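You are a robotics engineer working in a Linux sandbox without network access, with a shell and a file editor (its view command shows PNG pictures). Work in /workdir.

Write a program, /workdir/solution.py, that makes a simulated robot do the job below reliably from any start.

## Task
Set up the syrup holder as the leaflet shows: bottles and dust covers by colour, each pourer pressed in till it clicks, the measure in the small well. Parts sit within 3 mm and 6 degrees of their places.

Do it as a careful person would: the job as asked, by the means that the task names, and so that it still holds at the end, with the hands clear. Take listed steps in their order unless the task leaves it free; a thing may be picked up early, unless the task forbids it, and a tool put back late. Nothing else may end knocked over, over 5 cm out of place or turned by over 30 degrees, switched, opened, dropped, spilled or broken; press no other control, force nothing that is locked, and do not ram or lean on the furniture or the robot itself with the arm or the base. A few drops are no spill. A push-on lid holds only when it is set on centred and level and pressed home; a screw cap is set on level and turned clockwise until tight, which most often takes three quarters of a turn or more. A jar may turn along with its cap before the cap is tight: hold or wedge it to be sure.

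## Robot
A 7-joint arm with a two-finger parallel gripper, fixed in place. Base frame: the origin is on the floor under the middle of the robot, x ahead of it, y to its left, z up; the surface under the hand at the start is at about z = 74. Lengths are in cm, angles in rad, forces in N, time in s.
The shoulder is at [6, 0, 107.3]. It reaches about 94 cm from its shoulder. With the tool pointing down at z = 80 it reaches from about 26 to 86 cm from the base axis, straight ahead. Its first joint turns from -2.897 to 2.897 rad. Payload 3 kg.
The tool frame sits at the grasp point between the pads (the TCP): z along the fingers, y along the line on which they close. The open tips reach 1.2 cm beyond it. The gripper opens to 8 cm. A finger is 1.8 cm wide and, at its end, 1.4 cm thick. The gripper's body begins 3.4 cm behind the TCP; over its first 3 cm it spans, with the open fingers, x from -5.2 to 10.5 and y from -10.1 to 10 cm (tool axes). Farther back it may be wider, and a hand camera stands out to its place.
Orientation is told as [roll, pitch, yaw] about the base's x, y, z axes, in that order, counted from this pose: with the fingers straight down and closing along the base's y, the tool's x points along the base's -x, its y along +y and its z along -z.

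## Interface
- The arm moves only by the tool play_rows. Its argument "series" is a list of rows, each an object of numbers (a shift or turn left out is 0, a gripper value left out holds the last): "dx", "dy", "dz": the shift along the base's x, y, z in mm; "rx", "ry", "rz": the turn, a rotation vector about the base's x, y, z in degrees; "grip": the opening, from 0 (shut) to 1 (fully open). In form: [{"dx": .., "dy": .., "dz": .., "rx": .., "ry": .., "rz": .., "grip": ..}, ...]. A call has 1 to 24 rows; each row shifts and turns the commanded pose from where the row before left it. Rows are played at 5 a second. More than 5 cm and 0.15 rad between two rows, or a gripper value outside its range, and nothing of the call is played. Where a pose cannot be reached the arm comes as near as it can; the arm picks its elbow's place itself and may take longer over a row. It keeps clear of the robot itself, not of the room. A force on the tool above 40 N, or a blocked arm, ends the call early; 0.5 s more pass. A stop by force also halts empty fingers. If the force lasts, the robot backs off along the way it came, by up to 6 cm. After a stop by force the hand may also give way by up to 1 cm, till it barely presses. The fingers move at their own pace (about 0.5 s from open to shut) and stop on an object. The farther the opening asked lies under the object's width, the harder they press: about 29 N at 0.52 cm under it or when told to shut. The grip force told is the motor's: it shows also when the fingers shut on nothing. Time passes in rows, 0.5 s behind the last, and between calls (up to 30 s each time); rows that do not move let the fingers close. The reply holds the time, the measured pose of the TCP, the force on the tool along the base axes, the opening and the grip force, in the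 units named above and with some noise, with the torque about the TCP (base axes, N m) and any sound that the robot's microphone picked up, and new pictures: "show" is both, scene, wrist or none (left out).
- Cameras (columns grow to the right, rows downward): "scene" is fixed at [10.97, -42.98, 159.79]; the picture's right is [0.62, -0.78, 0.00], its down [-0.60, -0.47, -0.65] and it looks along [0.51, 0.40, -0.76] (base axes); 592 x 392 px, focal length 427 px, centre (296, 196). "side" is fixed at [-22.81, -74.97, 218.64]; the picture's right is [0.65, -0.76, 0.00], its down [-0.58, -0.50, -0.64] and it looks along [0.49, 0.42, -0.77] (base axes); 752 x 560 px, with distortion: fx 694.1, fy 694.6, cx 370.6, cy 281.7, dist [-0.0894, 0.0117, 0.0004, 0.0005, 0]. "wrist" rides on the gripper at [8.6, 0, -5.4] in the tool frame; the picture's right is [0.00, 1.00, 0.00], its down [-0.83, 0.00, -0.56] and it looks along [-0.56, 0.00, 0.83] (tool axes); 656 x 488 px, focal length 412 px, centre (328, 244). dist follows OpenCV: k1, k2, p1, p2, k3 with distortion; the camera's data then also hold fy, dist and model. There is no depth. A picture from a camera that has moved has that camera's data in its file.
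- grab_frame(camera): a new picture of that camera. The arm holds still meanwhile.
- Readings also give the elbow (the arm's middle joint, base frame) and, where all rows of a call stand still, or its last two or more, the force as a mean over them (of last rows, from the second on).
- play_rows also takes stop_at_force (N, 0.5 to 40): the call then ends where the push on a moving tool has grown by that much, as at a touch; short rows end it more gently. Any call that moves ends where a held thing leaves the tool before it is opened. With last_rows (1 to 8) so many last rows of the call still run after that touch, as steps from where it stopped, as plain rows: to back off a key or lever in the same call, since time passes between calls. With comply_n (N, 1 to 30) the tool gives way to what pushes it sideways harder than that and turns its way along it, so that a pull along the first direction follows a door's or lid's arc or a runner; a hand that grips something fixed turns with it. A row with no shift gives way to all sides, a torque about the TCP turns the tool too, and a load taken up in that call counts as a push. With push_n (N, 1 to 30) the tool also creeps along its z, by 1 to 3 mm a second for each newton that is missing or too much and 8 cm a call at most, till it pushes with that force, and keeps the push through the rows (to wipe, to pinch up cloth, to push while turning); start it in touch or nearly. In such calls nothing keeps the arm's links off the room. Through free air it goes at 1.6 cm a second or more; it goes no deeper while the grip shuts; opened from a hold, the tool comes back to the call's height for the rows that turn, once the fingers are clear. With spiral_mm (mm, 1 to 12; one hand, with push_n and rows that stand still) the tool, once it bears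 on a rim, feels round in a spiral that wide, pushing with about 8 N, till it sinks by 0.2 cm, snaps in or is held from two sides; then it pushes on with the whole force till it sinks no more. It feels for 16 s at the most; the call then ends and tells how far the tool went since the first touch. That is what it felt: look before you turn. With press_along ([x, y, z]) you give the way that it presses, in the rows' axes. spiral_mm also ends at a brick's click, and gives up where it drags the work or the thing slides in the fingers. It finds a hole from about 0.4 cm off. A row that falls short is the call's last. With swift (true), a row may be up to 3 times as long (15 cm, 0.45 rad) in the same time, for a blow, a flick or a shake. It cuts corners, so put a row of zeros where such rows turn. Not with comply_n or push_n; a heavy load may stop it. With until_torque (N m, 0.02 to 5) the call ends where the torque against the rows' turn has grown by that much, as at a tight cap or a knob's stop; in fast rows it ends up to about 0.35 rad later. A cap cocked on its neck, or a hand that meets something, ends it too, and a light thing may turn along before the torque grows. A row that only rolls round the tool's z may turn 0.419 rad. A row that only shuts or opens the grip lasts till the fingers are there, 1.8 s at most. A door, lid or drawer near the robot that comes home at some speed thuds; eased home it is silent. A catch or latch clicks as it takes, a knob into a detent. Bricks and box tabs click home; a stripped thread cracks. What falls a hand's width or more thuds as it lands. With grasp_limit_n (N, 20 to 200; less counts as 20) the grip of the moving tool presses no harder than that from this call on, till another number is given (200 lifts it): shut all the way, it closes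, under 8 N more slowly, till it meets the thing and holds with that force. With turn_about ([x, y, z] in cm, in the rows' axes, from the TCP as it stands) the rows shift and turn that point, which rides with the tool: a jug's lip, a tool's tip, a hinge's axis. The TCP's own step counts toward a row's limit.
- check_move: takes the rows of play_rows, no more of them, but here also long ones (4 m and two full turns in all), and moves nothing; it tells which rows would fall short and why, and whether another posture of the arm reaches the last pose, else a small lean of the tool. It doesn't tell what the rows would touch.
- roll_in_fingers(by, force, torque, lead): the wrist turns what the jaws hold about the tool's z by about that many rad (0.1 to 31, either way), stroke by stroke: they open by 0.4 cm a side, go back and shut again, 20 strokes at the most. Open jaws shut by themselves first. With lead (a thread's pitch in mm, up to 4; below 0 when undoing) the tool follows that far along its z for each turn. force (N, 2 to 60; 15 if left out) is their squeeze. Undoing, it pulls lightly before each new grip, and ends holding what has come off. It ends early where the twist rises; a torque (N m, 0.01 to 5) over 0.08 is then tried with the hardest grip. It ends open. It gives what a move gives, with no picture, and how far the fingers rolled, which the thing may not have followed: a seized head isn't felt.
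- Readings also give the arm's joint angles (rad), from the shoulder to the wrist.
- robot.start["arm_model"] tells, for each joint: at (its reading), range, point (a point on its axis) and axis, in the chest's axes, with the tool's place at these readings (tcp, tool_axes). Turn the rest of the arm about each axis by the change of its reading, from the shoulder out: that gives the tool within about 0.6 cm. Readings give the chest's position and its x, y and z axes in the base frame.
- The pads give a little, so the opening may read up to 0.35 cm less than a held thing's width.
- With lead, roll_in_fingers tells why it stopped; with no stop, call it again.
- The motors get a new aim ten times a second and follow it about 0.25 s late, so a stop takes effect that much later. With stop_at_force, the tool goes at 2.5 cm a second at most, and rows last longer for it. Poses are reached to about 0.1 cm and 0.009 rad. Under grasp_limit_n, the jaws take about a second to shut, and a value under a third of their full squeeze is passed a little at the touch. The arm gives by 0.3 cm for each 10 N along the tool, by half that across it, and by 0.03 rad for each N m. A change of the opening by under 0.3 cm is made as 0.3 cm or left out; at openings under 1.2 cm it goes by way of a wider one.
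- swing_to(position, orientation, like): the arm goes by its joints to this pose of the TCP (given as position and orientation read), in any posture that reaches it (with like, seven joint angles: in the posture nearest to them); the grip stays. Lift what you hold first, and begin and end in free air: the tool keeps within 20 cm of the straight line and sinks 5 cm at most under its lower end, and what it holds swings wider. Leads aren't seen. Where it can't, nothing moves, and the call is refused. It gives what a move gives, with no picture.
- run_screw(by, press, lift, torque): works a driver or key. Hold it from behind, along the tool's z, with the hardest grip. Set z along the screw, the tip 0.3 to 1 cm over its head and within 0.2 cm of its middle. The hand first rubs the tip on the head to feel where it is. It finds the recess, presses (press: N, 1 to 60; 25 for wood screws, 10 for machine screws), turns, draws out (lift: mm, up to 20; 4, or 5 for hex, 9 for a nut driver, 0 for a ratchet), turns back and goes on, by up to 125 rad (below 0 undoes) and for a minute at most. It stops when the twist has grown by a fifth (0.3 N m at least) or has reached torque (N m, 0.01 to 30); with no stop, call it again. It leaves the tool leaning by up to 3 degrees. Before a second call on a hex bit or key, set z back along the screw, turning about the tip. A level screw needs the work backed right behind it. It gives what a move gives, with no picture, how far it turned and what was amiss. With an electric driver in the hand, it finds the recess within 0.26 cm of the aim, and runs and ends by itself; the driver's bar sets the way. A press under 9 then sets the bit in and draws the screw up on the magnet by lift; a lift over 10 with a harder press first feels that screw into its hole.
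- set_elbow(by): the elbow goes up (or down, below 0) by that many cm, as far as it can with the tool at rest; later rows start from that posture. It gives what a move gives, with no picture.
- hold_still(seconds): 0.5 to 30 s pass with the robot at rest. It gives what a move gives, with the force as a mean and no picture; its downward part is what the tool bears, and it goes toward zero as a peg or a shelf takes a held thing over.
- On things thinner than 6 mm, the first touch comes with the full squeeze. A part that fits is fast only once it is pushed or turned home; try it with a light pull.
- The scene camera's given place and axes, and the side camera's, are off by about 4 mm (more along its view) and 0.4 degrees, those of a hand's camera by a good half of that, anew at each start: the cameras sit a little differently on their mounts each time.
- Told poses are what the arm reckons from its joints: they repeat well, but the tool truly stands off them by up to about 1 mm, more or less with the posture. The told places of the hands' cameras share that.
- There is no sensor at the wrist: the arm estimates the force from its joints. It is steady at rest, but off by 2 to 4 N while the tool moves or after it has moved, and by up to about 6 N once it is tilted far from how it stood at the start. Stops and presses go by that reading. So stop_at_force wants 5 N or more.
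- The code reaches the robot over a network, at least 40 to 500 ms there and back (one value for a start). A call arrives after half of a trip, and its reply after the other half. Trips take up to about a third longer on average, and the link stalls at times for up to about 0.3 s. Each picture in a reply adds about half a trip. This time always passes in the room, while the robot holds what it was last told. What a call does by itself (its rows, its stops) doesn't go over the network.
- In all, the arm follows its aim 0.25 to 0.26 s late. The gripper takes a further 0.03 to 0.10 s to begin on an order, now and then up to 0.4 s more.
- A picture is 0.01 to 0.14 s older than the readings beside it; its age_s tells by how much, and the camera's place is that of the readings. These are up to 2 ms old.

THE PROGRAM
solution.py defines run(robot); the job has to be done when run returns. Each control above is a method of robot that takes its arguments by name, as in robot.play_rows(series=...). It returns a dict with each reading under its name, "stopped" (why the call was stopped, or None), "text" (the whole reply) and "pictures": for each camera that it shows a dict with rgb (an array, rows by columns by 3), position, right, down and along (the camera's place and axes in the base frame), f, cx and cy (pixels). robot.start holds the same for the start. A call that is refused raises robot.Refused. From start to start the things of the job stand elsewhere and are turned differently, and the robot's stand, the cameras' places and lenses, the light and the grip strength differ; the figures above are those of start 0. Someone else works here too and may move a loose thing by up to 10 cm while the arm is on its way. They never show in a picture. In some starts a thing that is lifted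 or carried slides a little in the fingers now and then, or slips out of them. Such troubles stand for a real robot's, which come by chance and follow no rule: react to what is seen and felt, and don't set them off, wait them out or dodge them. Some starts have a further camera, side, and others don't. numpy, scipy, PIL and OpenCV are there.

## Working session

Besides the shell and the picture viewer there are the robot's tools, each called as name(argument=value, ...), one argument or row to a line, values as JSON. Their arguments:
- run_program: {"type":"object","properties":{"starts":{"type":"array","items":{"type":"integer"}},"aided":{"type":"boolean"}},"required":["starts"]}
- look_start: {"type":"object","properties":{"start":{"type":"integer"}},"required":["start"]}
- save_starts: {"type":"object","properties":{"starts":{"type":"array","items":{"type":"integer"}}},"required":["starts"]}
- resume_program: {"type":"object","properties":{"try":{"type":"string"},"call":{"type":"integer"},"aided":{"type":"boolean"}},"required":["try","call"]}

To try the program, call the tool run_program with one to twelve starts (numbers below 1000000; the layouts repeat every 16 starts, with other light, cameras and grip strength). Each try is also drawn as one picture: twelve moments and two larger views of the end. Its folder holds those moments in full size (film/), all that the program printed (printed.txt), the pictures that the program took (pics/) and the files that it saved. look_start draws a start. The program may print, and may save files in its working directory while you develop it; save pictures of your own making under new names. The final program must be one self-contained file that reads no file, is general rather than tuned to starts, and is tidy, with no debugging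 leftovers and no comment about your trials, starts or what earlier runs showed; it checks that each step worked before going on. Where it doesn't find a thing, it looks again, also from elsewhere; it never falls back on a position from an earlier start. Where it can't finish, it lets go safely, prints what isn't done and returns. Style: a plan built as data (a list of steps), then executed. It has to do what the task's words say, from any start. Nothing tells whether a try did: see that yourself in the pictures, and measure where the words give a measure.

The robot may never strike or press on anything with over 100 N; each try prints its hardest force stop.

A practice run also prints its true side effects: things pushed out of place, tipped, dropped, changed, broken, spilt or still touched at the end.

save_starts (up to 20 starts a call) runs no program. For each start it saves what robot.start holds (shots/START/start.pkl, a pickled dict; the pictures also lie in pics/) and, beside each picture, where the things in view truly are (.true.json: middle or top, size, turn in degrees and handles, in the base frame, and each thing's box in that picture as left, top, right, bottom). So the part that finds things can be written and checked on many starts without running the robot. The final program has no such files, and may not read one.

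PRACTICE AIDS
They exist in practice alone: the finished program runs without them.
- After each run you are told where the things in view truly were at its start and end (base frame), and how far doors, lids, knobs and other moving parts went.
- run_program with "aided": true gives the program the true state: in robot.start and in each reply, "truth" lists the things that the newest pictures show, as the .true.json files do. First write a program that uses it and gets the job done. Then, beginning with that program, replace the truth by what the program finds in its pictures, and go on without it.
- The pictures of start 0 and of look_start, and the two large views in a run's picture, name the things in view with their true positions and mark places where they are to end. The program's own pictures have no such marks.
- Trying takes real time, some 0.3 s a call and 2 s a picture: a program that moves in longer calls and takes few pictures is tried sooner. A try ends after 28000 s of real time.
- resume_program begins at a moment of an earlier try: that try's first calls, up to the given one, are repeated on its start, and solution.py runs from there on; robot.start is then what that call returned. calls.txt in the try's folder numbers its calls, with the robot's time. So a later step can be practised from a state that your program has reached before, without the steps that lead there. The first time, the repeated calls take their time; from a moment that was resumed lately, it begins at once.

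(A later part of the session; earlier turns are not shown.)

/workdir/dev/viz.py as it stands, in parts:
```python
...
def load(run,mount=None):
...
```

```bash
cd /workdir; ls; ls dev runs; cat dev/p1_shapes.py
```

```text
dev
mont.py
pics
runs
shots
solution.py
start0
tr.py
v
dev:
base0.py
camutil.py
colstat.py
p.sh
p1_shapes.py
p2_vision.py
t1.py
viz.py

runs:
002_start1
003_start1
004_start15
005_start1
006_start1
007_start1
009_start208
009_start209
009_start210
009_start211
009_start212
009_start213
009_start214
009_start215
010_start1
010_start17
010_start4
010_start8
"""Sets up the syrup holder: bottles, pourers, dust covers and the measure.

Lengths are in cm, forces in N, angles in degrees unless a name says rad.
All that is seen is seen with the hand's camera, by fitting the outlines of
known shapes to the edges in its pictures.
"""
from dataclasses import dataclass, field, replace
from itertools import product

import cv2
import numpy as np
from scipy.spatial.transform import Rotation

COLOURS = ("red", "yellow", "green", "purple")
X, Y, UP = np.eye(3)
FINGERS_DOWN = np.diag([-1.0, 1.0, -1.0])


# ---------------------------------------------------------------- geometry

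def unit(v):
    v = np.asarray(v, float)
    return v / np.maximum(np.linalg.norm(v, axis=-1, keepdims=True), 1e-9)


def turn(axis, degrees):
    return Rotation.from_rotvec(np.radians(degrees) * unit(axis)).as_matrix()


def rotvec(matrix):
    return Rotation.from_matrix(matrix).as_rotvec()


def heading(degrees):
    a = np.radians(degrees)
    return np.stack([np.cos(a), np.sin(a), np.zeros_like(a)], -1)


def bearing(v):
    return float(np.degrees(np.arctan2(v[1], v[0])))


def angle(a, b):
    return float(np.degrees(np.arccos(np.clip(unit(a) @ unit(b), -1, 1))))


def wrap(degrees):
    return (degrees + 180) % 360 - 180


def gap(a, b):
    """Level distance between two points."""
    return float(np.hypot(*(np.asarray(a)[:2] - np.asarray(b)[:2])))


def align(a, b):
    """The least rotation that takes direction a to direction b."""
    return turn(np.cross(a, b), angle(a, b))


def ramp(x, low, high):
    return np.clip((x - low) / (high - low), 0, 1)


@dataclass(frozen=True, eq=False)
class Pose:
    p: np.ndarray
    R: np.ndarray = field(default_factory=lambda: np.eye(3))

    @property
    def axis(self):
        return self.R[:, 2]

    def at(self, local):
        return np.asarray(local, float) @ self.R.T + self.p

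    def local(self, points):
        return (np.asarray(points, float) - self.p) @ self.R

    def inverse(self):
        return Pose(-self.p @ self.R, self.R.T)

    def __matmul__(self, other):
        return Pose(self.at(other.p), self.R @ other.R)

    def shifted(self, by):
        return Pose(self.p + by, self.R)

    def turned(self, rotation, about):
        return Pose(about + rotation @ (self.p - about), rotation @ self.R)

    def towards(self, other, share):
        spin = Rotation.from_rotvec(share * rotvec(other.R @ self.R.T))
        return Pose(self.p + share * (other.p - self.p), spin.as_matrix() @ self.R)


def tool_axes(yaw, lean=0.0):
    """Fingers down, the camera facing the bearing yaw, the tips leant that way."""
    return turn(UP, yaw) @ turn(Y, -lean) @ FINGERS_DOWN


# ------------------------------------------------------------------ shapes

def ring_points(centre, radius, count):
    spokes = heading(np.arange(count) * 360.0 / count)
    return np.asarray(centre) + radius * spokes, np.cross(UP, spokes)


def line_points(a, b, spacing):
    a, b = np.asarray(a, float), np.asarray(b, float)
    count = max(3, int(np.linalg.norm(b - a) / spacing))
    share = (np.arange(count)[:, None] + 0.5) / count
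    return a + share * (b - a), np.tile(unit(b - a), (count, 1))


def cone_sides(eye, a, b, radius_a, radius_b, spacing):
    """The two lines that bound the cone from a to b as seen from the eye."""
    a, b = np.asarray(a, float), np.asarray(b, float)
    axis = unit(b - a)
    height = (eye - a) @ axis
    out = eye - a - height * axis
    reach = radius_a + (radius_b - radius_a) * height / np.linalg.norm(b - a)
    cos = reach / max(np.linalg.norm(out), 1e-6)
    if abs(cos) > 0.98:
        return []
    across = np.sqrt(1 - cos ** 2) * np.cross(axis, unit(out))
    return [line_points(a + radius_a * e, b + radius_b * e, spacing)
            for e in (cos * unit(out) + across, cos * unit(out) - across)]


@dataclass(frozen=True, eq=False)
class Round:
    """A part that is round about its z axis, with its foot at the origin.

    profile: (height, radius) of the outside, from foot to top.
    sides:   (height, radius, height, radius, tint) of walls whose outline shows.
    rings:   (height, radius, tint) of circles that show.
    marks:   (height, radius, degrees from the side facing the camera, tint,
             weight) of spots that have that tint or, weighing below 0, lack it.
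    rests:   (height of the foot, slope of the axis) as it lies on its side.
    A tint names a colour map of a View; "own" stands for the part's colour.
    """
    name: str
    profile: tuple
    sides: tuple
    rings: tuple
    marks: tuple
    rests: tuple
    spacing: float
    bend: tuple = ()

    @property
    def height(self):
        return self.profile[-1][0]

    def radius(self, height):
        return np.interp(height, *zip(*self.profile), left=0, right=0)

    def hides(self, points, eye):
        """Which of the points (in the part's axes) lie behind the part."""
        steps = 0.12 * 1.16 ** np.arange(36)
        along = points[:, None] + steps[:, None] * unit(eye - points)[:, None]
        inside = np.hypot(along[..., 0], along[..., 1]) < self.radius(along[..., 2]) - 0.04
        return inside.any(1)

    def outline(self, eye):
        pieces = []
        for h0, r0, h1, r1, tint in self.sides:
            lines = cone_sides(eye, h0 * UP, h1 * UP, r0, r1, self.spacing)
            pieces += [(*line, tint) for line in lines]
        for h, r, tint in self.rings:
            pieces.append((*ring_points(h * UP, r, int(6.3 * r / self.spacing)), tint))
        if self.bend:
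            pieces += [(*line, "any") for line in cone_sides(eye, *self.bend, self.spacing)]
        return pieces

    def distance(self, points):
        """Distance of the points (in the part's axes) from the part."""
        spot = np.stack([points[..., 2], np.hypot(points[..., 0], points[..., 1])], -1)
        corners = np.array([(0, 0), *self.profile, (self.height, 0)], float)
        start, run = corners[:-1], np.diff(corners, axis=0)
        offset = spot[..., None, :] - start
        share = np.clip((offset * run).sum(-1) / (run * run).sum(-1), 0, 1)
        away = np.linalg.norm(offset - share[..., None] * run, axis=-1).min(-1)
        away = np.where(spot[..., 1] < self.radius(spot[..., 0]), -away, away)
        if self.bend:
            knee, tip, radius, _ = (np.array(v) for v in self.bend)
            share = np.clip((points - knee) @ (tip - knee) / np.sum((tip - knee) ** 2), 0, 0.9)
            nearest = knee + share[..., None] * (tip - knee)
            away = np.minimum(away, np.linalg.norm(points - nearest, axis=-1) - 0.8 * radius)
        return away


@dataclass(frozen=True, eq=False)
class Bar:
    """A bar along x with round holes (x, radius); the origin is under its middle."""
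    name: str
    size: tuple
    holes: tuple = ()

    @property
    def height(self):
        return self.size[2]

    def hides(self, points, eye):
        steps = 0.15 * 1.2 ** np.arange(24)
        along = points[:, None] + steps[:, None] * unit(eye - points)[:, None]
        inside = self.distance(along) < -0.05
        for x, radius in self.holes:
            inside &= np.hypot(along[..., 0] - x, along[..., 1]) > radius
        return inside.any(1)

    def outline(self, eye):
        x, y, z = self.size[0] / 2, self.size[1] / 2, self.size[2]
        corners = [(x, y, z), (-x, y, z), (-x, -y, z), (x, -y, z)]
        pieces = [(*line_points(a, b, 1.0), "any")
                  for a, b in zip(corners, corners[1:] + corners[:1])]
        return pieces + [(*ring_points((at, 0, z), r, int(14 * r)), "any") for at, r in self.holes]

    def distance(self, points):
        half = np.array(self.size) / 2
        beyond = np.abs(points - half[2] * UP) - half
        return np.linalg.norm(np.maximum(beyond, 0), axis=-1) + np.minimum(beyond.max(-1), 0)


def both(height, radius, degrees, tint, weight):
    return (height, radius, degrees, tint, weight), (height, radius, -degrees, tint, weight)


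BOTTLE = Round(
    "bottle", ((0, 2.6), (10.4, 2.6), (13.2, 1.27), (16, 1.27)),
    sides=((0.3, 2.6, 3.9, 2.6, "any"), (3.9, 2.62, 8.8, 2.62, "any"), (8.8, 2.6, 10.2, 2.6, "any"),
           (10.8, 2.42, 13.0, 1.37, "any"), (13.4, 1.27, 16, 1.27, "any")),
    rings=((3.9, 2.62, "own"), (8.8, 2.62, "own"), (16, 1.27, "any")),
    marks=((11.6, 0, 0, "own", 1), (4.25, 2.6, 0, "own", 1), (8.45, 2.6, 0, "own", 1),
           *both(4.25, 2.6, 50, "own", 1), *both(8.45, 2.6, 50, "own", 1),
           *both(6.4, 3.6, 90, "own", -1), (1.5, 2.6, 0, "own", -1)),
    rests=((2.6, 0),), spacing=0.45)
COVER = Round(
    "dust cover", ((0, 1.8), (7.4, 1.5), (7.9, 1.1)),
    sides=((0.2, 1.79, 7.3, 1.5, "own"),),
    rings=((0, 1.8, "own"), (7.6, 1.45, "own")),
    marks=((4, 0, 0, "own", 1), (1, 0, 0, "own", 1), (7, 0, 0, "own", 1),
           *both(2, 1.1, 90, "own", 1), *both(6.5, 0.9, 90, "own", 1),
           *both(2, 2.5, 90, "own", -1), *both(6.5, 2.2, 90, "own", -1)),
    rests=((1.8, -2.3),), spacing=0.35)
MEASURE = Round(
    "measure", ((0, 1.8), (6.2, 1.8)),
    sides=((0.2, 1.8, 6.0, 1.8, "own"),),
    rings=((0, 1.8, "own"), (6.2, 1.75, "any")),
    marks=((3.1, 0, 0, "own", 1), (1, 0, 0, "own", 1), (6.2, 0, 0, "hollow", 2),
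           *both(2, 1.1, 90, "own", 1), *both(5.5, 1.0, 90, "own", 1),
           *both(2, 2.5, 90, "own", -1), *both(5.5, 2.5, 90, "own", -1)),
    rests=((1.8, 0),), spacing=0.35)
POURER = Round(
    "pourer", ((0, 0.75), (0.3, 0.85), (2.09, 0.85), (2.1, 1.4), (3.3, 1.4), (3.31, 0.42), (5.7, 0.38)),
    sides=((0.3, 0.85, 2.0, 0.87, "black"), (2.15, 1.4, 3.25, 1.4, "any"), (3.4, 0.42, 5.6, 0.38, "any")),
    rings=((0, 0.75, "black"), (2.1, 1.4, "any"), (3.3, 1.4, "any")),
    marks=((0.9, 0, 0, "black", 2), *both(0.9, 0.45, 90, "black", 1), *both(0.9, 1.6, 90, "black", -1),
           (2.7, 1.4, 0, "steel", 1), (4.4, 0, 0, "steel", 1), (5.6, 0, 0, "steel", 1),
           (-1.2, 0, 0, "black", -1), (4.4, 0, 0, "black", -1)),
    rests=((1.47, -2), (0.72, 18)), spacing=0.18,
    bend=((0, 0, 5.7), (0.75, 0, 7.55), 0.37, 0.25))
HOLDER = Bar("holder", (33, 7.6, 4.2), ((-12.5, 2.72), (-5.5, 2.72), (1.5, 2.72), (8.5, 2.72), (13.7, 1.92)))
BLOCK = Bar("pourer block", (20, 4.4, 2.6), tuple((x, 0.97) for x in (-7.5, -2.5, 2.5, 7.5)))


@dataclass(eq=False)
class Thing:
    shape: object
    pose: Pose
    colour: str = ""
    match: float = 0.0

    @property
    def name(self):
        return f"{self.colour} {self.shape.name}".strip()

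    @property
    def middle(self):
        return self.pose.at(self.shape.height / 2 * UP)

    @property
    def tilt(self):
        return angle(self.pose.axis, UP)

    def placed(self, pose):
        return replace(self, pose=pose)

    def distance(self, points):
        return self.shape.distance(self.pose.local(points))
```

```bash
cd /workdir; cat dev/p2_vision.py; cat dev/viz.py; cat dev/t1.py; cat dev/base0.py; cat dev/p.sh
```

```text
# ---------------------------------------------------------------- pictures

TABLE_RGB = np.array([175, 125, 72]) / 255
FINGER_HULL = np.array([(x, y, z) for x in (-1.05, 1.05) for y, z in (
    (-0.05, 1.25), (1.5, 1.25), (-0.05, -0.8), (2.7, -2.6), (0.3, -3.4), (2.7, -3.4))])


def table_colour(pictures):
    """The colour of the table top, which fills most of these pictures."""
    rgb = np.concatenate([p["rgb"][:350:4, ::4].reshape(-1, 3) for p in pictures]) / 255
    wood = (rgb[:, 0] > 1.12 * rgb[:, 1]) & (rgb[:, 1] > 1.15 * rgb[:, 2]) & (rgb[:, 0] > 0.3)
    return np.median(rgb[wood] if wood.any() else rgb, 0)


def sample(image, pixels):
    """The image's values at these pixel places, interpolated."""
    flat = pixels.reshape(-1, 2).astype(np.float32) - 0.5
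    count = len(flat)
    flat = np.pad(flat, ((0, 1024 - count % 1024), (0, 0))).reshape(-1, 1024, 2)
    values = cv2.remap(image, flat, None, cv2.INTER_LINEAR, borderMode=cv2.BORDER_REPLICATE)
    return values.reshape(-1, *image.shape[2:])[:count].reshape(pixels.shape[:-1] + image.shape[2:])


class View:
    """A picture of the hand's camera; mount corrects the camera's told pose."""

    def __init__(self, picture, tool, opening, mount, wood):
        axes = np.array([picture[k] for k in ("right", "down", "along")], float).T
        self.told = Pose(np.array(picture["position"], float), Rotation.from_matrix(axes).as_matrix())
        self.camera = self.told @ mount
        self.tool = tool
        self.focal = float(picture["f"])
        self.centre = np.array([picture["cx"], picture["cy"]], float)
        self.rgb = (picture["rgb"] / 255 * TABLE_RGB / wood).astype(np.float32)
        logs = np.log(cv2.GaussianBlur(self.rgb, (0, 0), 0.8) + 0.08)
        self.shades = logs @ np.float32([[1 / 3, 2, 0], [1 / 3, -2, 1.5], [1 / 3, 0, -1.5]])
        self.tints = {}
        self.clear = np.zeros(self.rgb.shape[:2], np.uint8)
        self.clear[4:-4, 4:-4] = 1
        for side in (1, -1):
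            corners, _ = self.project(tool.at((FINGER_HULL + opening / 2 * Y) * (1, side, 1)))
            hull = cv2.convexHull(corners.astype(np.int32))
            cv2.fillConvexPoly(self.clear, hull, 0)
            cv2.polylines(self.clear, [hull], True, 0, 9)

    def project(self, points):
        local = self.camera.local(points)
        depth = np.maximum(local[..., 2], 0.5)
        return self.centre + self.focal * local[..., :2] / depth[..., None], depth

    def shows(self, pixels):
        return sample(self.clear, pixels) > 0

    def tint(self, name):
        """How much each pixel has the named look, from 0 to 1."""
        if name not in self.tints:
            hsv = cv2.cvtColor(cv2.GaussianBlur(self.rgb, (0, 0), 1.0), cv2.COLOR_RGB2HSV)
            hue, sat, val = (hsv[..., 0] + 130) % 360 - 130, hsv[..., 1], hsv[..., 2]
            lit = ramp(val, 0.1, 0.17)
            looks = {
                "red": lambda: ramp(hue, -14, -8) * ramp(hue, 17, 12) * ramp(sat, 0.25, 0.36)
                * ramp(np.maximum(sat, 0.78 * ramp(hue, 13, 8)), 0.58, 0.7) * ramp(val, 0.25, 0.36),
                "yellow": lambda: ramp(hue + 22 * (sat - 0.6).clip(0), 37, 41) * ramp(hue, 62, 55)
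                * ramp(sat, 0.25, 0.38) * lit,
                "green": lambda: ramp(hue, 50, 65) * ramp(hue, 175, 155) * ramp(sat, 0.12, 0.22) * lit,
                "purple": lambda: ramp(hue, -110, -95) * ramp(hue, -4, -14) * ramp(sat, 0.1, 0.2) * lit,
                "copper": lambda: ramp(hue, -5, 1) * ramp(hue, 29, 25) * ramp(sat, 0.63, 0.73),
                "hollow": lambda: ramp(hue, 20, 14) * ramp(sat, 0.55, 0.7) * ramp(val, 0.52, 0.4),
                "black": lambda: ramp(val, 0.4, 0.28) * ramp(sat * val, 0.13, 0.08),
                "steel": lambda: cv2.dilate(ramp(sat, 0.4, 0.26) * ramp(val, 0.33, 0.48), np.ones((3, 3))),
                "pale": lambda: ramp(val, 0.6, 0.74) * ramp(sat, 0.54, 0.49) * ramp(hue, 30, 32.5)
                * ramp(hue, 42, 38) * ramp(sat, 0.2, 0.3),
                "paper": lambda: ramp(sat, 0.3, 0.22) * ramp(val, 0.5, 0.62),
            }
            self.tints[name] = looks[name]().astype(np.float32)
        return self.tints[name]


def edges(view, thing, reach, others=()):
    """Pairs the points of the thing's outline with edges up to reach pixels off.

    Returns the points, the pixels by which each moves for a cm along the base's
    axes, how far off its edge is, and how clear that edge is.
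    """
    eye = thing.pose.local(view.camera.p)
    pieces = thing.shape.outline(eye)
    local = np.concatenate([piece[0] for piece in pieces])
    tangents = np.concatenate([piece[1] for piece in pieces]) @ thing.pose.R.T
    tints = np.concatenate([[piece[2]] * len(piece[0]) for piece in pieces])
    points = thing.pose.at(local)
    pixels, depth = view.project(points)
    keep = view.shows(pixels) & (depth > 2) & ~thing.shape.hides(local, eye)
    for other in others:
        if other is not thing and keep.any() and is_between(other, view.camera.p, thing):
            keep[keep] = ~other.shape.hides(other.pose.local(points[keep]), other.pose.local(view.camera.p))
    points, tangents, tints, pixels = points[keep], tangents[keep], tints[keep], pixels[keep]
    if not keep.any():
        return points, points, np.zeros(0), np.zeros(0)
    normals = unit(view.project(points + 0.01 * tangents)[0] - pixels)[:, ::-1] * (1, -1)
    moves = np.stack([((view.project(points + 0.01 * e)[0] - pixels) * normals).sum(1) / 0.01
                      for e in np.eye(3)], 1)

    half = int(np.ceil(reach)) + 3
    across = np.arange(-half, half + 1.0)
    spots = pixels[:, None] + across[:, None] * normals[:, None]
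    beside = 1.2 * normals[:, None, ::-1] * (1, -1)
    shades = sum(sample(view.shades, spots + k * beside) for k in (-1, 0, 1)) / 3
    slope = np.linalg.norm(shades[:, 2:] - shades[:, :-2], axis=-1)
    before, here, after = slope[:, :-2], slope[:, 1:-1], slope[:, 2:]
    clear = here ** 2 / (here ** 2 + 0.11 ** 2) * (here >= before) * (here > after)
    for name in set(tints) - {"any"}:
        rows = tints == name
        tint = sample(view.tint(thing.colour if name == "own" else name), spots[rows])
        clear[rows] *= 0.2 + 0.8 * ramp(np.abs(tint[:, 4:] - tint[:, :-4]), 0.1, 0.5)
    offsets = across[2:-2] + 0.5 * (after - before) / np.maximum(2 * here - before - after, 1e-6)
    clear *= view.shows(spots[:, 2:-2])
    merit = clear * (0.3 + here) ** 0.5 * np.exp(-(across[2:-2] / reach) ** 2)
    best = np.arange(len(points)), merit.argmax(1)
    return points, moves, np.where(merit[best] > 0, offsets[best], 0), clear[best]


def is_between(other, eye, thing):
    """Whether the other thing may hide some of the thing from the eye."""
    sizes = [max(getattr(t.shape, "size", (t.shape.height,))) / 2 + 1 for t in (other, thing)]
    sight = thing.middle - eye
    share = np.clip((other.middle - eye) @ sight / (sight @ sight), 0, 1)
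    return np.linalg.norm(eye + share * sight - other.middle) < sizes[0] + share * sizes[1]


def solve(rows, offsets, clear, reach, spread, drift):
    """The robust least-squares step for unknowns with that prior spread."""
    step = np.zeros(rows.shape[1])
    for _ in range(3):
        weight = clear / (1 + ((offsets - rows @ step) / (0.45 * reach)) ** 2) ** 2
        weighted = rows.T * weight / (1 + 0.3 * reach ** 2)
        step = np.linalg.solve(weighted @ rows + np.diag(spread ** -2.0),
                               weighted @ offsets - drift / spread ** 2)
    return step


def match(thing, views, others=()):
    """The share of the thing's outline that the views bear out."""
    found = [edges(view, thing, 2, others)[2:] for view in views]
    offsets, clear = (np.concatenate(part) for part in zip(*found))
    return float((clear * np.exp(-(offsets / 1.5) ** 2)).sum() / max(len(clear), 25))


def fit(thing, views, spread, others=(), slack=0.6, axes=np.eye(3), pivot=None):
    """The thing, moved until its outline lies on the edges in the views.

    spread: how far it may shift along the axes (cm) and turn about them (degrees).
    slack:  how far off its outline may be at first (cm).
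    """
    spread = np.maximum(np.array(spread, float) * np.repeat([1, np.pi / 180], 3), 1e-5)
    hinge = thing.pose.local(thing.middle if pivot is None else pivot)
    others = [other for other in others if other is not thing]
    drift = np.zeros(6)
    for shrink in (1, 0.7, 0.5, 0.35, 0.2, 0.1, 0):
        centre = thing.pose.at(hinge)
        rows, offsets, clear, reaches = [], [], [], []
        for view in views:
            reach = max(2.0, shrink * slack * view.focal / np.linalg.norm(view.camera.p - centre))
            points, moves, offset, weight = edges(view, thing, reach, others)
            rows.append(np.hstack([moves @ axes, np.cross(points - centre, moves) @ axes]))
            offsets.append(offset)
            clear.append(weight)
            reaches.append(np.full(len(offset), reach))
        step = solve(*map(np.concatenate, (rows, offsets, clear, reaches)), spread, drift)
        drift += step
        spin = Rotation.from_rotvec(axes @ step[3:]).as_matrix()
        thing = thing.placed(thing.pose.turned(spin, centre).shifted(axes @ step[:3]))
    return replace(thing, match=match(thing, views, others))


def calibrate(holder, views):
    """The camera's true pose in its told one, and the holder, from views all round it."""
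    mount, drift = Pose(np.zeros(3)), np.zeros(12)
    spread = np.array([3, 3, 0.4, 1e-5, 1e-5, 0.2] + [0.3] * 3 + [0.006] * 3)
    for reach in (10, 8, 6, 4, 3, 2, 2, 2):
        rows, offsets, clear = [], [], []
        for view in views:
            points, moves, offset, weight = edges(view, holder, reach)
            eye = view.camera
            rows.append(np.hstack([moves, np.cross(points - holder.middle, moves),
                                   -moves @ eye.R, -np.cross(points - eye.p, moves) @ eye.R]))
            offsets.append(offset)
            clear.append(weight)
        step = solve(*map(np.concatenate, (rows, offsets, clear)), reach, spread, drift)
        drift += step
        spin = Rotation.from_rotvec(step[3:6]).as_matrix()
        holder = holder.placed(holder.pose.turned(spin, holder.middle).shifted(step[:3]))
        mount = mount @ Pose(step[6:9], Rotation.from_rotvec(step[9:]).as_matrix())
        for view in views:
            view.camera = view.told @ mount
    return mount, replace(holder, match=match(holder, views))


# ----------------------------------------------------------------- finding

ON_TABLE = (3, 3, 0, 0, 0, 20)


def level_grid(centre, half, spacing):
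    steps = np.arange(-half, half + 1e-6, spacing)
    x, y = np.meshgrid(steps, steps, indexing="ij")
    return np.stack([x, y, np.zeros_like(x)], -1) + centre


def mean_tint(views, name, points):
    """The mean of a tint at the points, over the views that show them."""
    total, count = np.zeros(points.shape[:-1]), np.zeros(points.shape[:-1])
    for view in views:
        pixels, _ = view.project(points)
        seen = view.shows(pixels)
        total += seen * sample(view.tint(name), pixels)
        count += seen
    return total / np.maximum(count, 1)


def find_holder(views, table):
    """The holder, from the row of round rims that its wells make."""
    best, spacing = None, 0.25
    for view in views:
        sight = view.camera.axis
        grid = level_grid(view.camera.p + sight * (table + HOLDER.height - view.camera.p[2]) / sight[2], 45, spacing)
        pixels, _ = view.project(grid)
        flat = cv2.GaussianBlur(sample(view.shades, pixels), (0, 0), 0.8)
        slopes, seen = np.gradient(flat, axis=(0, 1)), view.shows(pixels)
        rims = np.zeros(seen.shape, np.float32)
        for spoke in heading(np.arange(24) * 15.0):
            slope = np.linalg.norm(spoke[0] * slopes[0] + spoke[1] * slopes[1], axis=-1)
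            cross = np.linalg.norm(spoke[1] * slopes[0] - spoke[0] * slopes[1], axis=-1)
            shift = np.round(-HOLDER.holes[0][1] * spoke[:2] / spacing).astype(int)
            rims += np.roll(seen * ramp(slope - cross, 0.02, 0.12), shift, (0, 1)) / 24
        rims = cv2.dilate(rims, np.ones((3, 3)))
        for yaw in range(0, 180, 2):
            shifts = [np.round(-(x + 2) * heading(yaw)[:2] / spacing).astype(int) for x, _ in HOLDER.holes[:4]]
            row = sum(np.roll(rims, shift, (0, 1)) for shift in shifts)
            if best is None or row.max() > best[0]:
                best = row.max(), grid[np.unravel_index(row.argmax(), row.shape)], yaw, view
    _, middle, yaw, view = best
    guesses = [Pose(middle - HOLDER.height * UP + x * heading(y), turn(UP, y))
               for y in (yaw, yaw + 180) for x in (2, -5, 9)]
    return max((fit(Thing(HOLDER, pose), [view], ON_TABLE, slack=0.8) for pose in guesses), key=lambda t: t.match)


def find_block(views, centre, others=()):
    """The pourer block, from its pale top, within 30 cm of a point on the table."""
    spacing = 0.5
    grid = level_grid(centre + BLOCK.height * UP, 40, spacing)
    pale = mean_tint(views, "pale", grid).astype(np.float32)
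    pale[np.linalg.norm(grid - centre, axis=-1) > 40] = 0
    guesses = []
    for yaw in range(0, 180, 5):
        away = BLOCK.distance(level_grid(UP, 13, spacing) @ turn(UP, yaw))
        top, rim = away <= 0, (away > 0.4) & (away < 2)
        score = cv2.filter2D(pale, -1, np.float32(top / top.sum() - rim / rim.sum()))
        score[np.linalg.norm(grid - centre, axis=-1) > 30] = 0
        spot = grid[np.unravel_index(score.argmax(), score.shape)]
        guesses.append((score.max(), Pose(spot - BLOCK.height * UP, turn(UP, yaw))))
    guesses.sort(key=lambda guess: -guess[0])
    return max((fit(Thing(BLOCK, pose), views, ON_TABLE, others, 0.8) for _, pose in guesses[:3]),
               key=lambda t: t.match)


def mark_score(shape, colour, feet, axes, views):
    """How well the marks of parts with these feet and axes agree with the views."""
    total, count = np.zeros(len(feet)), np.zeros(len(feet))
    for view in views:
        sight = view.camera.p - feet
        front = unit(sight - (sight * axes).sum(1, keepdims=True) * axes)
        beside = np.cross(axes, front)
        score, seen_weight = np.zeros(len(feet)), np.zeros(len(feet))
        for height, radius, degrees, tint, weight in shape.marks:
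            spoke = radius * heading(degrees)
            pixels, _ = view.project(feet + height * axes + spoke[0] * front + spoke[1] * beside)
            seen = view.shows(pixels)
            score += seen * weight * sample(view.tint(colour if tint == "own" else tint), pixels)
            seen_weight += seen * max(weight, 0)
        total += score
        count += seen_weight
    return total / np.maximum(count, sum(max(mark[4], 0) for mark in shape.marks))


def guess_poses(shape, colour, views, centre, half, lying, limit):
    """The likeliest poses of a part that stands or lies on the level of centre."""
    anchor, _, _, tint, _ = shape.marks[0]
    stances = [(0.0, UP[None])]
    if lying:
        round_about = heading(np.arange(0, 360, 12.0))
        stances = [(foot, np.cos(np.radians(slope)) * round_about + np.sin(np.radians(slope)) * UP)
                   for foot, slope in shape.rests]
    feet, axes = [], []
    for foot, directions in stances:
        spots = level_grid(centre + (foot + anchor * directions[0, 2]) * UP, half, 0.5).reshape(-1, 3)
        tinted = mean_tint(views, colour if tint == "own" else tint, spots)
        chosen = np.argsort(-tinted)[:1500]
        spots = spots[chosen[tinted[chosen] > 0.25]]
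        feet.append((spots[:, None] - anchor * directions).reshape(-1, 3))
        axes.append(np.tile(directions, (len(spots), 1)))
    feet, axes = np.concatenate(feet), np.concatenate(axes)
    score = mark_score(shape, colour, feet, axes, views)
    poses = []
    while len(poses) < limit and len(score) and score.max() > 0.25:
        best = score.argmax()
        poses.append(Pose(feet[best], align(UP, axes[best])))
        score[(np.linalg.norm(feet - feet[best], axis=1) < 2) & (axes @ axes[best] > 0.75)] = 0
    return poses


def with_bend(pourer, views, others=()):
    """The pourer, turned about its own axis to where its bent spout is seen."""
    rolled = [pourer.placed(pourer.pose @ Pose(np.zeros(3), turn(UP, roll))) for roll in range(0, 360, 20)]
    spout = replace(POURER, sides=(), rings=())
    return max(rolled, key=lambda t: match(replace(t, shape=spout), views, others))


def refine(thing, views, others=(), slack=0.6):
    """A thing that rests near where it is thought to be, fitted to the views."""
    if thing.tilt < 1:
        spread = (2, 2, 0, 0, 0, 0) if isinstance(thing.shape, Round) else ON_TABLE
        thing = fit(thing, views, spread, others, slack)
    elif thing.shape is POURER:
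        collar = thing.pose.at(2.7 * UP)
        thing = fit(replace(thing, shape=replace(POURER, bend=())), views, (2, 2, 0.05, 6, 6, 20), others, slack,
                    pivot=collar)
    else:
        thing = fit(thing, views, (2, 2, 0.1, 3, 3, 20), others, slack)
    if thing.shape.name == POURER.name:
        thing = with_bend(replace(thing, shape=POURER), views, others)
        free = (0.1, 0.1, 0.1, 1.5, 1.5, 15) if thing.tilt >= 1 else (0.1, 0.1, 0, 0, 0, 15)
        thing = fit(thing, views, free, others, 0.15, thing.pose.R, thing.pose.at(2.7 * UP))
    return thing


def find_parts(shape, colour, views, centre, half, lying, others=(), limit=4):
    """Parts of one kind in the square round centre, the best matches first."""
    found = []
    for pose in guess_poses(shape, colour, views, centre, half, lying, limit):
        guess = Thing(shape, pose, colour)
        near = nearest_views(views, guess.middle)
        if near:
            thing = refine(guess, near, others)
            marks = mark_score(shape, colour, thing.pose.p[None], thing.pose.axis[None], near)[0]
            found.append(replace(thing, match=thing.match * float(ramp(marks, 0.05, 0.4))))
    return sorted(found, key=lambda t: -t.match)


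def nearest_views(views, point, count=4):
    showing = [view for view in views if view.shows(view.project(point)[0])]
    return sorted(showing, key=lambda view: np.linalg.norm(view.camera.p - point))[:count]


import pickle,glob,json,time
def draw(view,things,others=(),scale=1):
    im=cv2.resize((np.clip(view.rgb,0,1)*255).astype('u1'),None,fx=scale,fy=scale,interpolation=cv2.INTER_CUBIC)
    for t in things:
        P,m,o,c=edges(view,t,2,others)
        if not len(P): continue
        for (u,v),oo,cc in zip(view.project(P)[0]*scale,o,c):
            q=cc*np.exp(-(oo/1.5)**2)
            cv2.circle(im,(int(u),int(v)),1 if scale>1 else 0,(0,255,0) if q>0.4 else (0,80,255),-1)
    return im
def crop(view,things,others=(),size=330,span=None):
    t=things[0]; uv,d=view.project(t.middle); span=span or (t.shape.height+4)
    half=int(view.focal*span/2/d); s=size/(2*half)
    im=draw(view,things,others,scale=s); im=np.pad(im,((size,size),(size,size),(0,0)))
    u,v=(np.clip(uv,0,[656,488])*s).astype(int)+size
    return im[v-size//2:v+size//2,u-size//2:u+size//2]
def sheet(ims,f,cols=4):
    ims=list(ims)
    while len(ims)%cols: ims.append(ims[0]*0)
    cv2.imwrite(f,np.vstack([np.hstack(ims[i:i+cols]) for i in range(0,len(ims),cols)])[...,::-1])
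def toolpose(r): return Pose(np.array(r['position'],float),Rotation.from_euler('xyz',r['orientation']).as_matrix()@FINGERS_DOWN)
def load(run,mount=None):
    D=[pickle.load(open(f,'rb')) for f in sorted(glob.glob(f'{run}/snap*.pkl'))]
    D=[d for d in D if 'wrist' in d['pictures']]
    wood=table_colour([d['pictures']['wrist'] for d in D[:4]])
    V=[View(d['pictures']['wrist'],toolpose(d['last']),d['last']['gripper_width'],mount or Pose(np.zeros(3)),wood) for d in D]
    T={}
    for d in D:
        for t in d.get('truth',[]): T[(t['name'],tuple(np.round(t['centre'])))]=t
    return V,list(T.values())
np.set_printoptions(precision=2,suppress=True,linewidth=200)
for f in ('p1_shapes.py','p2_vision.py','viz.py'): exec(open('/workdir/dev/'+f).read())
for run in sorted(glob.glob('/workdir/runs/009*')):
    V,T=load(run); t0=time.time()
    H=find_holder(V,74.0); t1=time.time()
    print(run[-8:],'holder',H.pose.p,round(bearing(H.pose.R[:,0]),1),round(H.match,2),round(t1-t0,1))
    B=find_block(V,H.pose.at([0,-8,0])); print('  block',B.pose.p,round(bearing(B.pose.R[:,0]),1),round(B.match,2),[t['centre'] for t in T if 'block' in t['name']])
    for shape,key,cols in ((BOTTLE,'syrup',COLOURS),(COVER,'dust',COLOURS),(MEASURE,'thimble',['copper'])):
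        out=[]
        for c in cols:
            F=find_parts(shape,c,V,H.pose.p,50,False,[H])
            tc=[t['centre'] for t in T if t['name'].startswith(c+' '+key)][0]
            out.append(c[0]+':'+' '.join(f'{f.match:.2f}/{gap(f.middle,tc):.1f}' for f in F[:2]))
        print('  ',shape.name,out)
    F=find_parts(POURER,'',V,H.pose.at([0,-10,0]),30,True,[H,B],12)
    tp=[t for t in T if t['name']=='steel pourer']
    print('   pourer',[t['tilt'] for t in tp],[f"{f.match:.2f}/{min(gap(f.pose.at(3.8*UP),t['centre']) for t in tp):.1f}/{f.tilt:.0f}" for f in F[:8]],round(time.time()-t1,1))
import numpy as np, pickle, time
from scipy.spatial.transform import Rotation as Rot
R0=np.diag([-1.,1,-1])
def pose(r): return np.array(r['position'],float), Rot.from_euler('xyz',r['orientation']).as_matrix()@R0
def ori(yaw=0,pitch=0,roll=0): return Rot.from_euler('xyz',[roll,pitch,yaw],degrees=True).as_matrix()@R0
class A:
    def __init__(s,robot): s.r=robot; s.last=robot.start; s.n=0
    def move(s,p,R=None,grip=None,step=4.5,**kw):
        p0,Ra=pose(s.last); R=Ra if R is None else R
        d=np.array(p,float)-p0; w=Rot.from_matrix(R@Ra.T).as_rotvec()
        n=int(max(1,np.ceil(np.linalg.norm(d)/step),np.ceil(np.linalg.norm(w)/0.14)))
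        row=dict(zip(('dx','dy','dz','rx','ry','rz'),map(float,np.r_[d*10,np.degrees(w)]/n)))
        if grip is not None: row['grip']=grip
        while n>0:
            s.last=s.r.play_rows(series=[row]*min(n,24),**kw); n-=24
            if s.last['stopped']: print('STOP',s.last['stopped']); break
        return s.last
    def grip(s,g,**kw):
        s.last=s.r.play_rows(series=[{'grip':g}],**kw); return s.last
    def snap(s,cam='wrist'):
        r=s.r.grab_frame(camera=cam)
        d=dict(r); d['last']={k:v for k,v in s.last.items() if k!='pictures'}
        pickle.dump(d,open(f'snap{s.n:03d}.pkl','wb')); s.n+=1
        return r
    def look(s,target,dist,R):
        ax=R@np.array([-0.5625,0,0.8268]); cam=np.array(target)-dist*ax
        s.move(cam-R@np.array([8.6,0,-5.4]),R); return s.snap()
def show(tag,r):
    t=r['text'].split('\n')
    print(tag,'|',' | '.join(l for l in t if not l.startswith(('chest','elbow','joints allow'))))
def tru(r,name):
    print('   TRUE',[(t['name'],t['centre'],t['yaw'],t['tilt']) for t in r.get('truth',[]) if name in t['name']])
#!/bin/bash
# print a run's log compactly
d=$(ls -d /workdir/runs/*/ | tail -1); [ -n "$1" ] && d=$(ls -d /workdir/runs/$1*/)
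sed 's/wrist_force/F/; s/joint angles/q/; s/orientation/o/; s/position/p/; s/gripper_width/w/; s/grasp_force/g/; s/the force on the tool changed by as much as was asked.*/force/' $d/printed.txt | cut -c1-${2:-330}
```

View /workdir/start0/pics/000_scene.png

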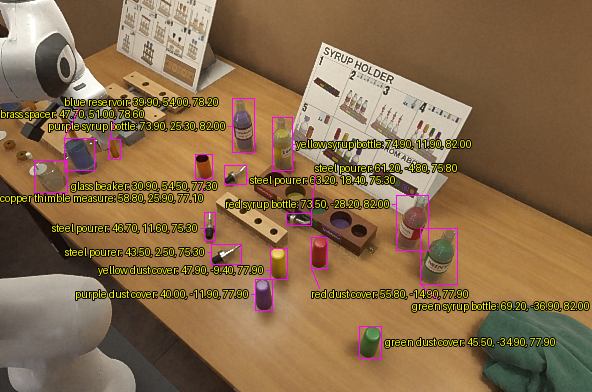

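```bash
cd /workdir; python3 -c "
import json,glob
t=json.load(open(glob.glob('shots/0/pics/*scene.true.json')[0]))
print(type(t)); 
for x in (t if isinstance(t,list) else t.get('things',t)): print(x)
" | cut -c1-260; ls runs/009_start208; ls shots/0 shots/0/pics
```

```text
<class 'dict'>
{'name': 'red syrup bottle', 'centre': [73.5, -28.2, 82.0], 'size': [5.2, 5.2, 16.0], 'yaw': -125.0, 'tilt': 0, 'foot_top_z': [74.0, 90.0], 'box': [396, 195, 428, 250]}
{'name': 'red dust cover', 'centre': [55.8, -14.9, 77.9], 'size': [3.6, 3.6, 7.9], 'yaw': -116.0, 'tilt': 0, 'foot_top_z': [74.0, 81.9], 'box': [311, 237, 327, 268]}
{'name': 'yellow syrup bottle', 'centre': [74.9, 11.9, 82.0], 'size': [5.2, 5.2, 16.0], 'yaw': -172.0, 'tilt': 0, 'foot_top_z': [74.0, 90.0], 'box': [272, 117, 292, 170]}
{'name': 'yellow dust cover', 'centre': [47.9, -9.4, 77.9], 'size': [3.6, 3.6, 7.9], 'yaw': -145.0, 'tilt': 0, 'foot_top_z': [74.0, 81.9], 'box': [270, 248, 287, 279]}
{'name': 'green syrup bottle', 'centre': [69.2, -36.9, 82.0], 'size': [5.2, 5.2, 16.0], 'yaw': -69.0, 'tilt': 0, 'foot_top_z': [74.0, 90.0], 'box': [420, 228, 457, 284]}
{'name': 'green dust cover', 'centre': [45.5, -34.9, 77.9], 'size': [3.6, 3.6, 7.9], 'yaw': 88.0, 'tilt': 0, 'foot_top_z': [74.0, 81.9], 'box': [359, 326, 381, 358]}
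{'name': 'purple syrup bottle', 'centre': [73.9, 25.3, 82.0], 'size': [5.2, 5.2, 16.0], 'yaw': 143.0, 'tilt': 0, 'foot_top_z': [74.0, 90.0], 'box': [232, 98, 254, 152]}
{'name': 'purple dust cover', 'centre': [40.0, -11.9, 77.9], 'size': [3.6, 3.6, 7.9], 'yaw': -113.0, 'tilt': 0, 'foot_top_z': [74.0, 81.9], 'box': [255, 279, 272, 310]}
{'name': 'copper thimble measure', 'centre': [58.8, 25.9, 77.1], 'size': [3.6, 3.6, 6.2], 'yaw': 94.0, 'tilt': 0, 'foot_top_z': [74.0, 80.2], 'box': [195, 154, 212, 179]}
{'name': 'steel pourer', 'centre': [63.2, 18.4, 75.3], 'size': [2.8, 2.8, 7.6], 'yaw': -3.0, 'tilt': 92, 'foot_top_z': [73.8, 76.9], 'box': [224, 165, 246, 184]}
{'name': 'steel pourer', 'centre': [46.7, 11.6, 75.3], 'size': [2.8, 2.8, 7.6], 'yaw': 44.0, 'tilt': 92, 'foot_top_z': [73.8, 76.9], 'box': [204, 212, 215, 240]}
{'name': 'steel pourer', 'centre': [43.5, 2.5, 75.3], 'size': [2.8, 2.8, 7.6], 'yaw': -93.0, 'tilt': 92, 'foot_top_z': [73.6, 77.1], 'box': [211, 244, 241, 264]}
{'name': 'steel pourer', 'centre': [61.2, -4.8, 75.8], 'size': [2.8, 2.8, 7.6], 'yaw': 33.0, 'tilt': 72, 'foot_top_z': [72.9, 78.8], 'box': [286, 213, 311, 225]}
{'name': 'brass spacer', 'centre': [47.7, 51.0, 78.6], 'size': [1.8, 1.7, 9.2], 'yaw': -90.0, 'tilt': 0, 'foot_top_z': [74.0, 83.2], 'box': [109, 139, 120, 159]}
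{'name': 'blue reservoir', 'centre': [39.9, 54.0, 78.2], 'size': [5.6, 5.6, 7.9], 'yaw': -90.0, 'tilt': 0, 'foot_top_z': [74.3, 82.2], 'box': [64, 138, 94, 170]}
{'name': 'glass beaker', 'centre': [30.9, 54.5, 77.3], 'size': [5.6, 5.6, 6.6], 'yaw': -90.0, 'tilt': 0, 'foot_top_z': [74.0, 80.6], 'box': [34, 160, 67, 192]}
calls.txt
film
film.png
pics
printed.txt
snap000.pkl
snap001.pkl
snap002.pkl
snap003.pkl
solution.py
shots/0:
pics
start.pkl

shots/0/pics:
000_scene.json
000_scene.png
000_scene.true.json
000_side.json
000_side.png
000_side.true.json
000_wrist.json
000_wrist.png
000_wrist.true.json
```

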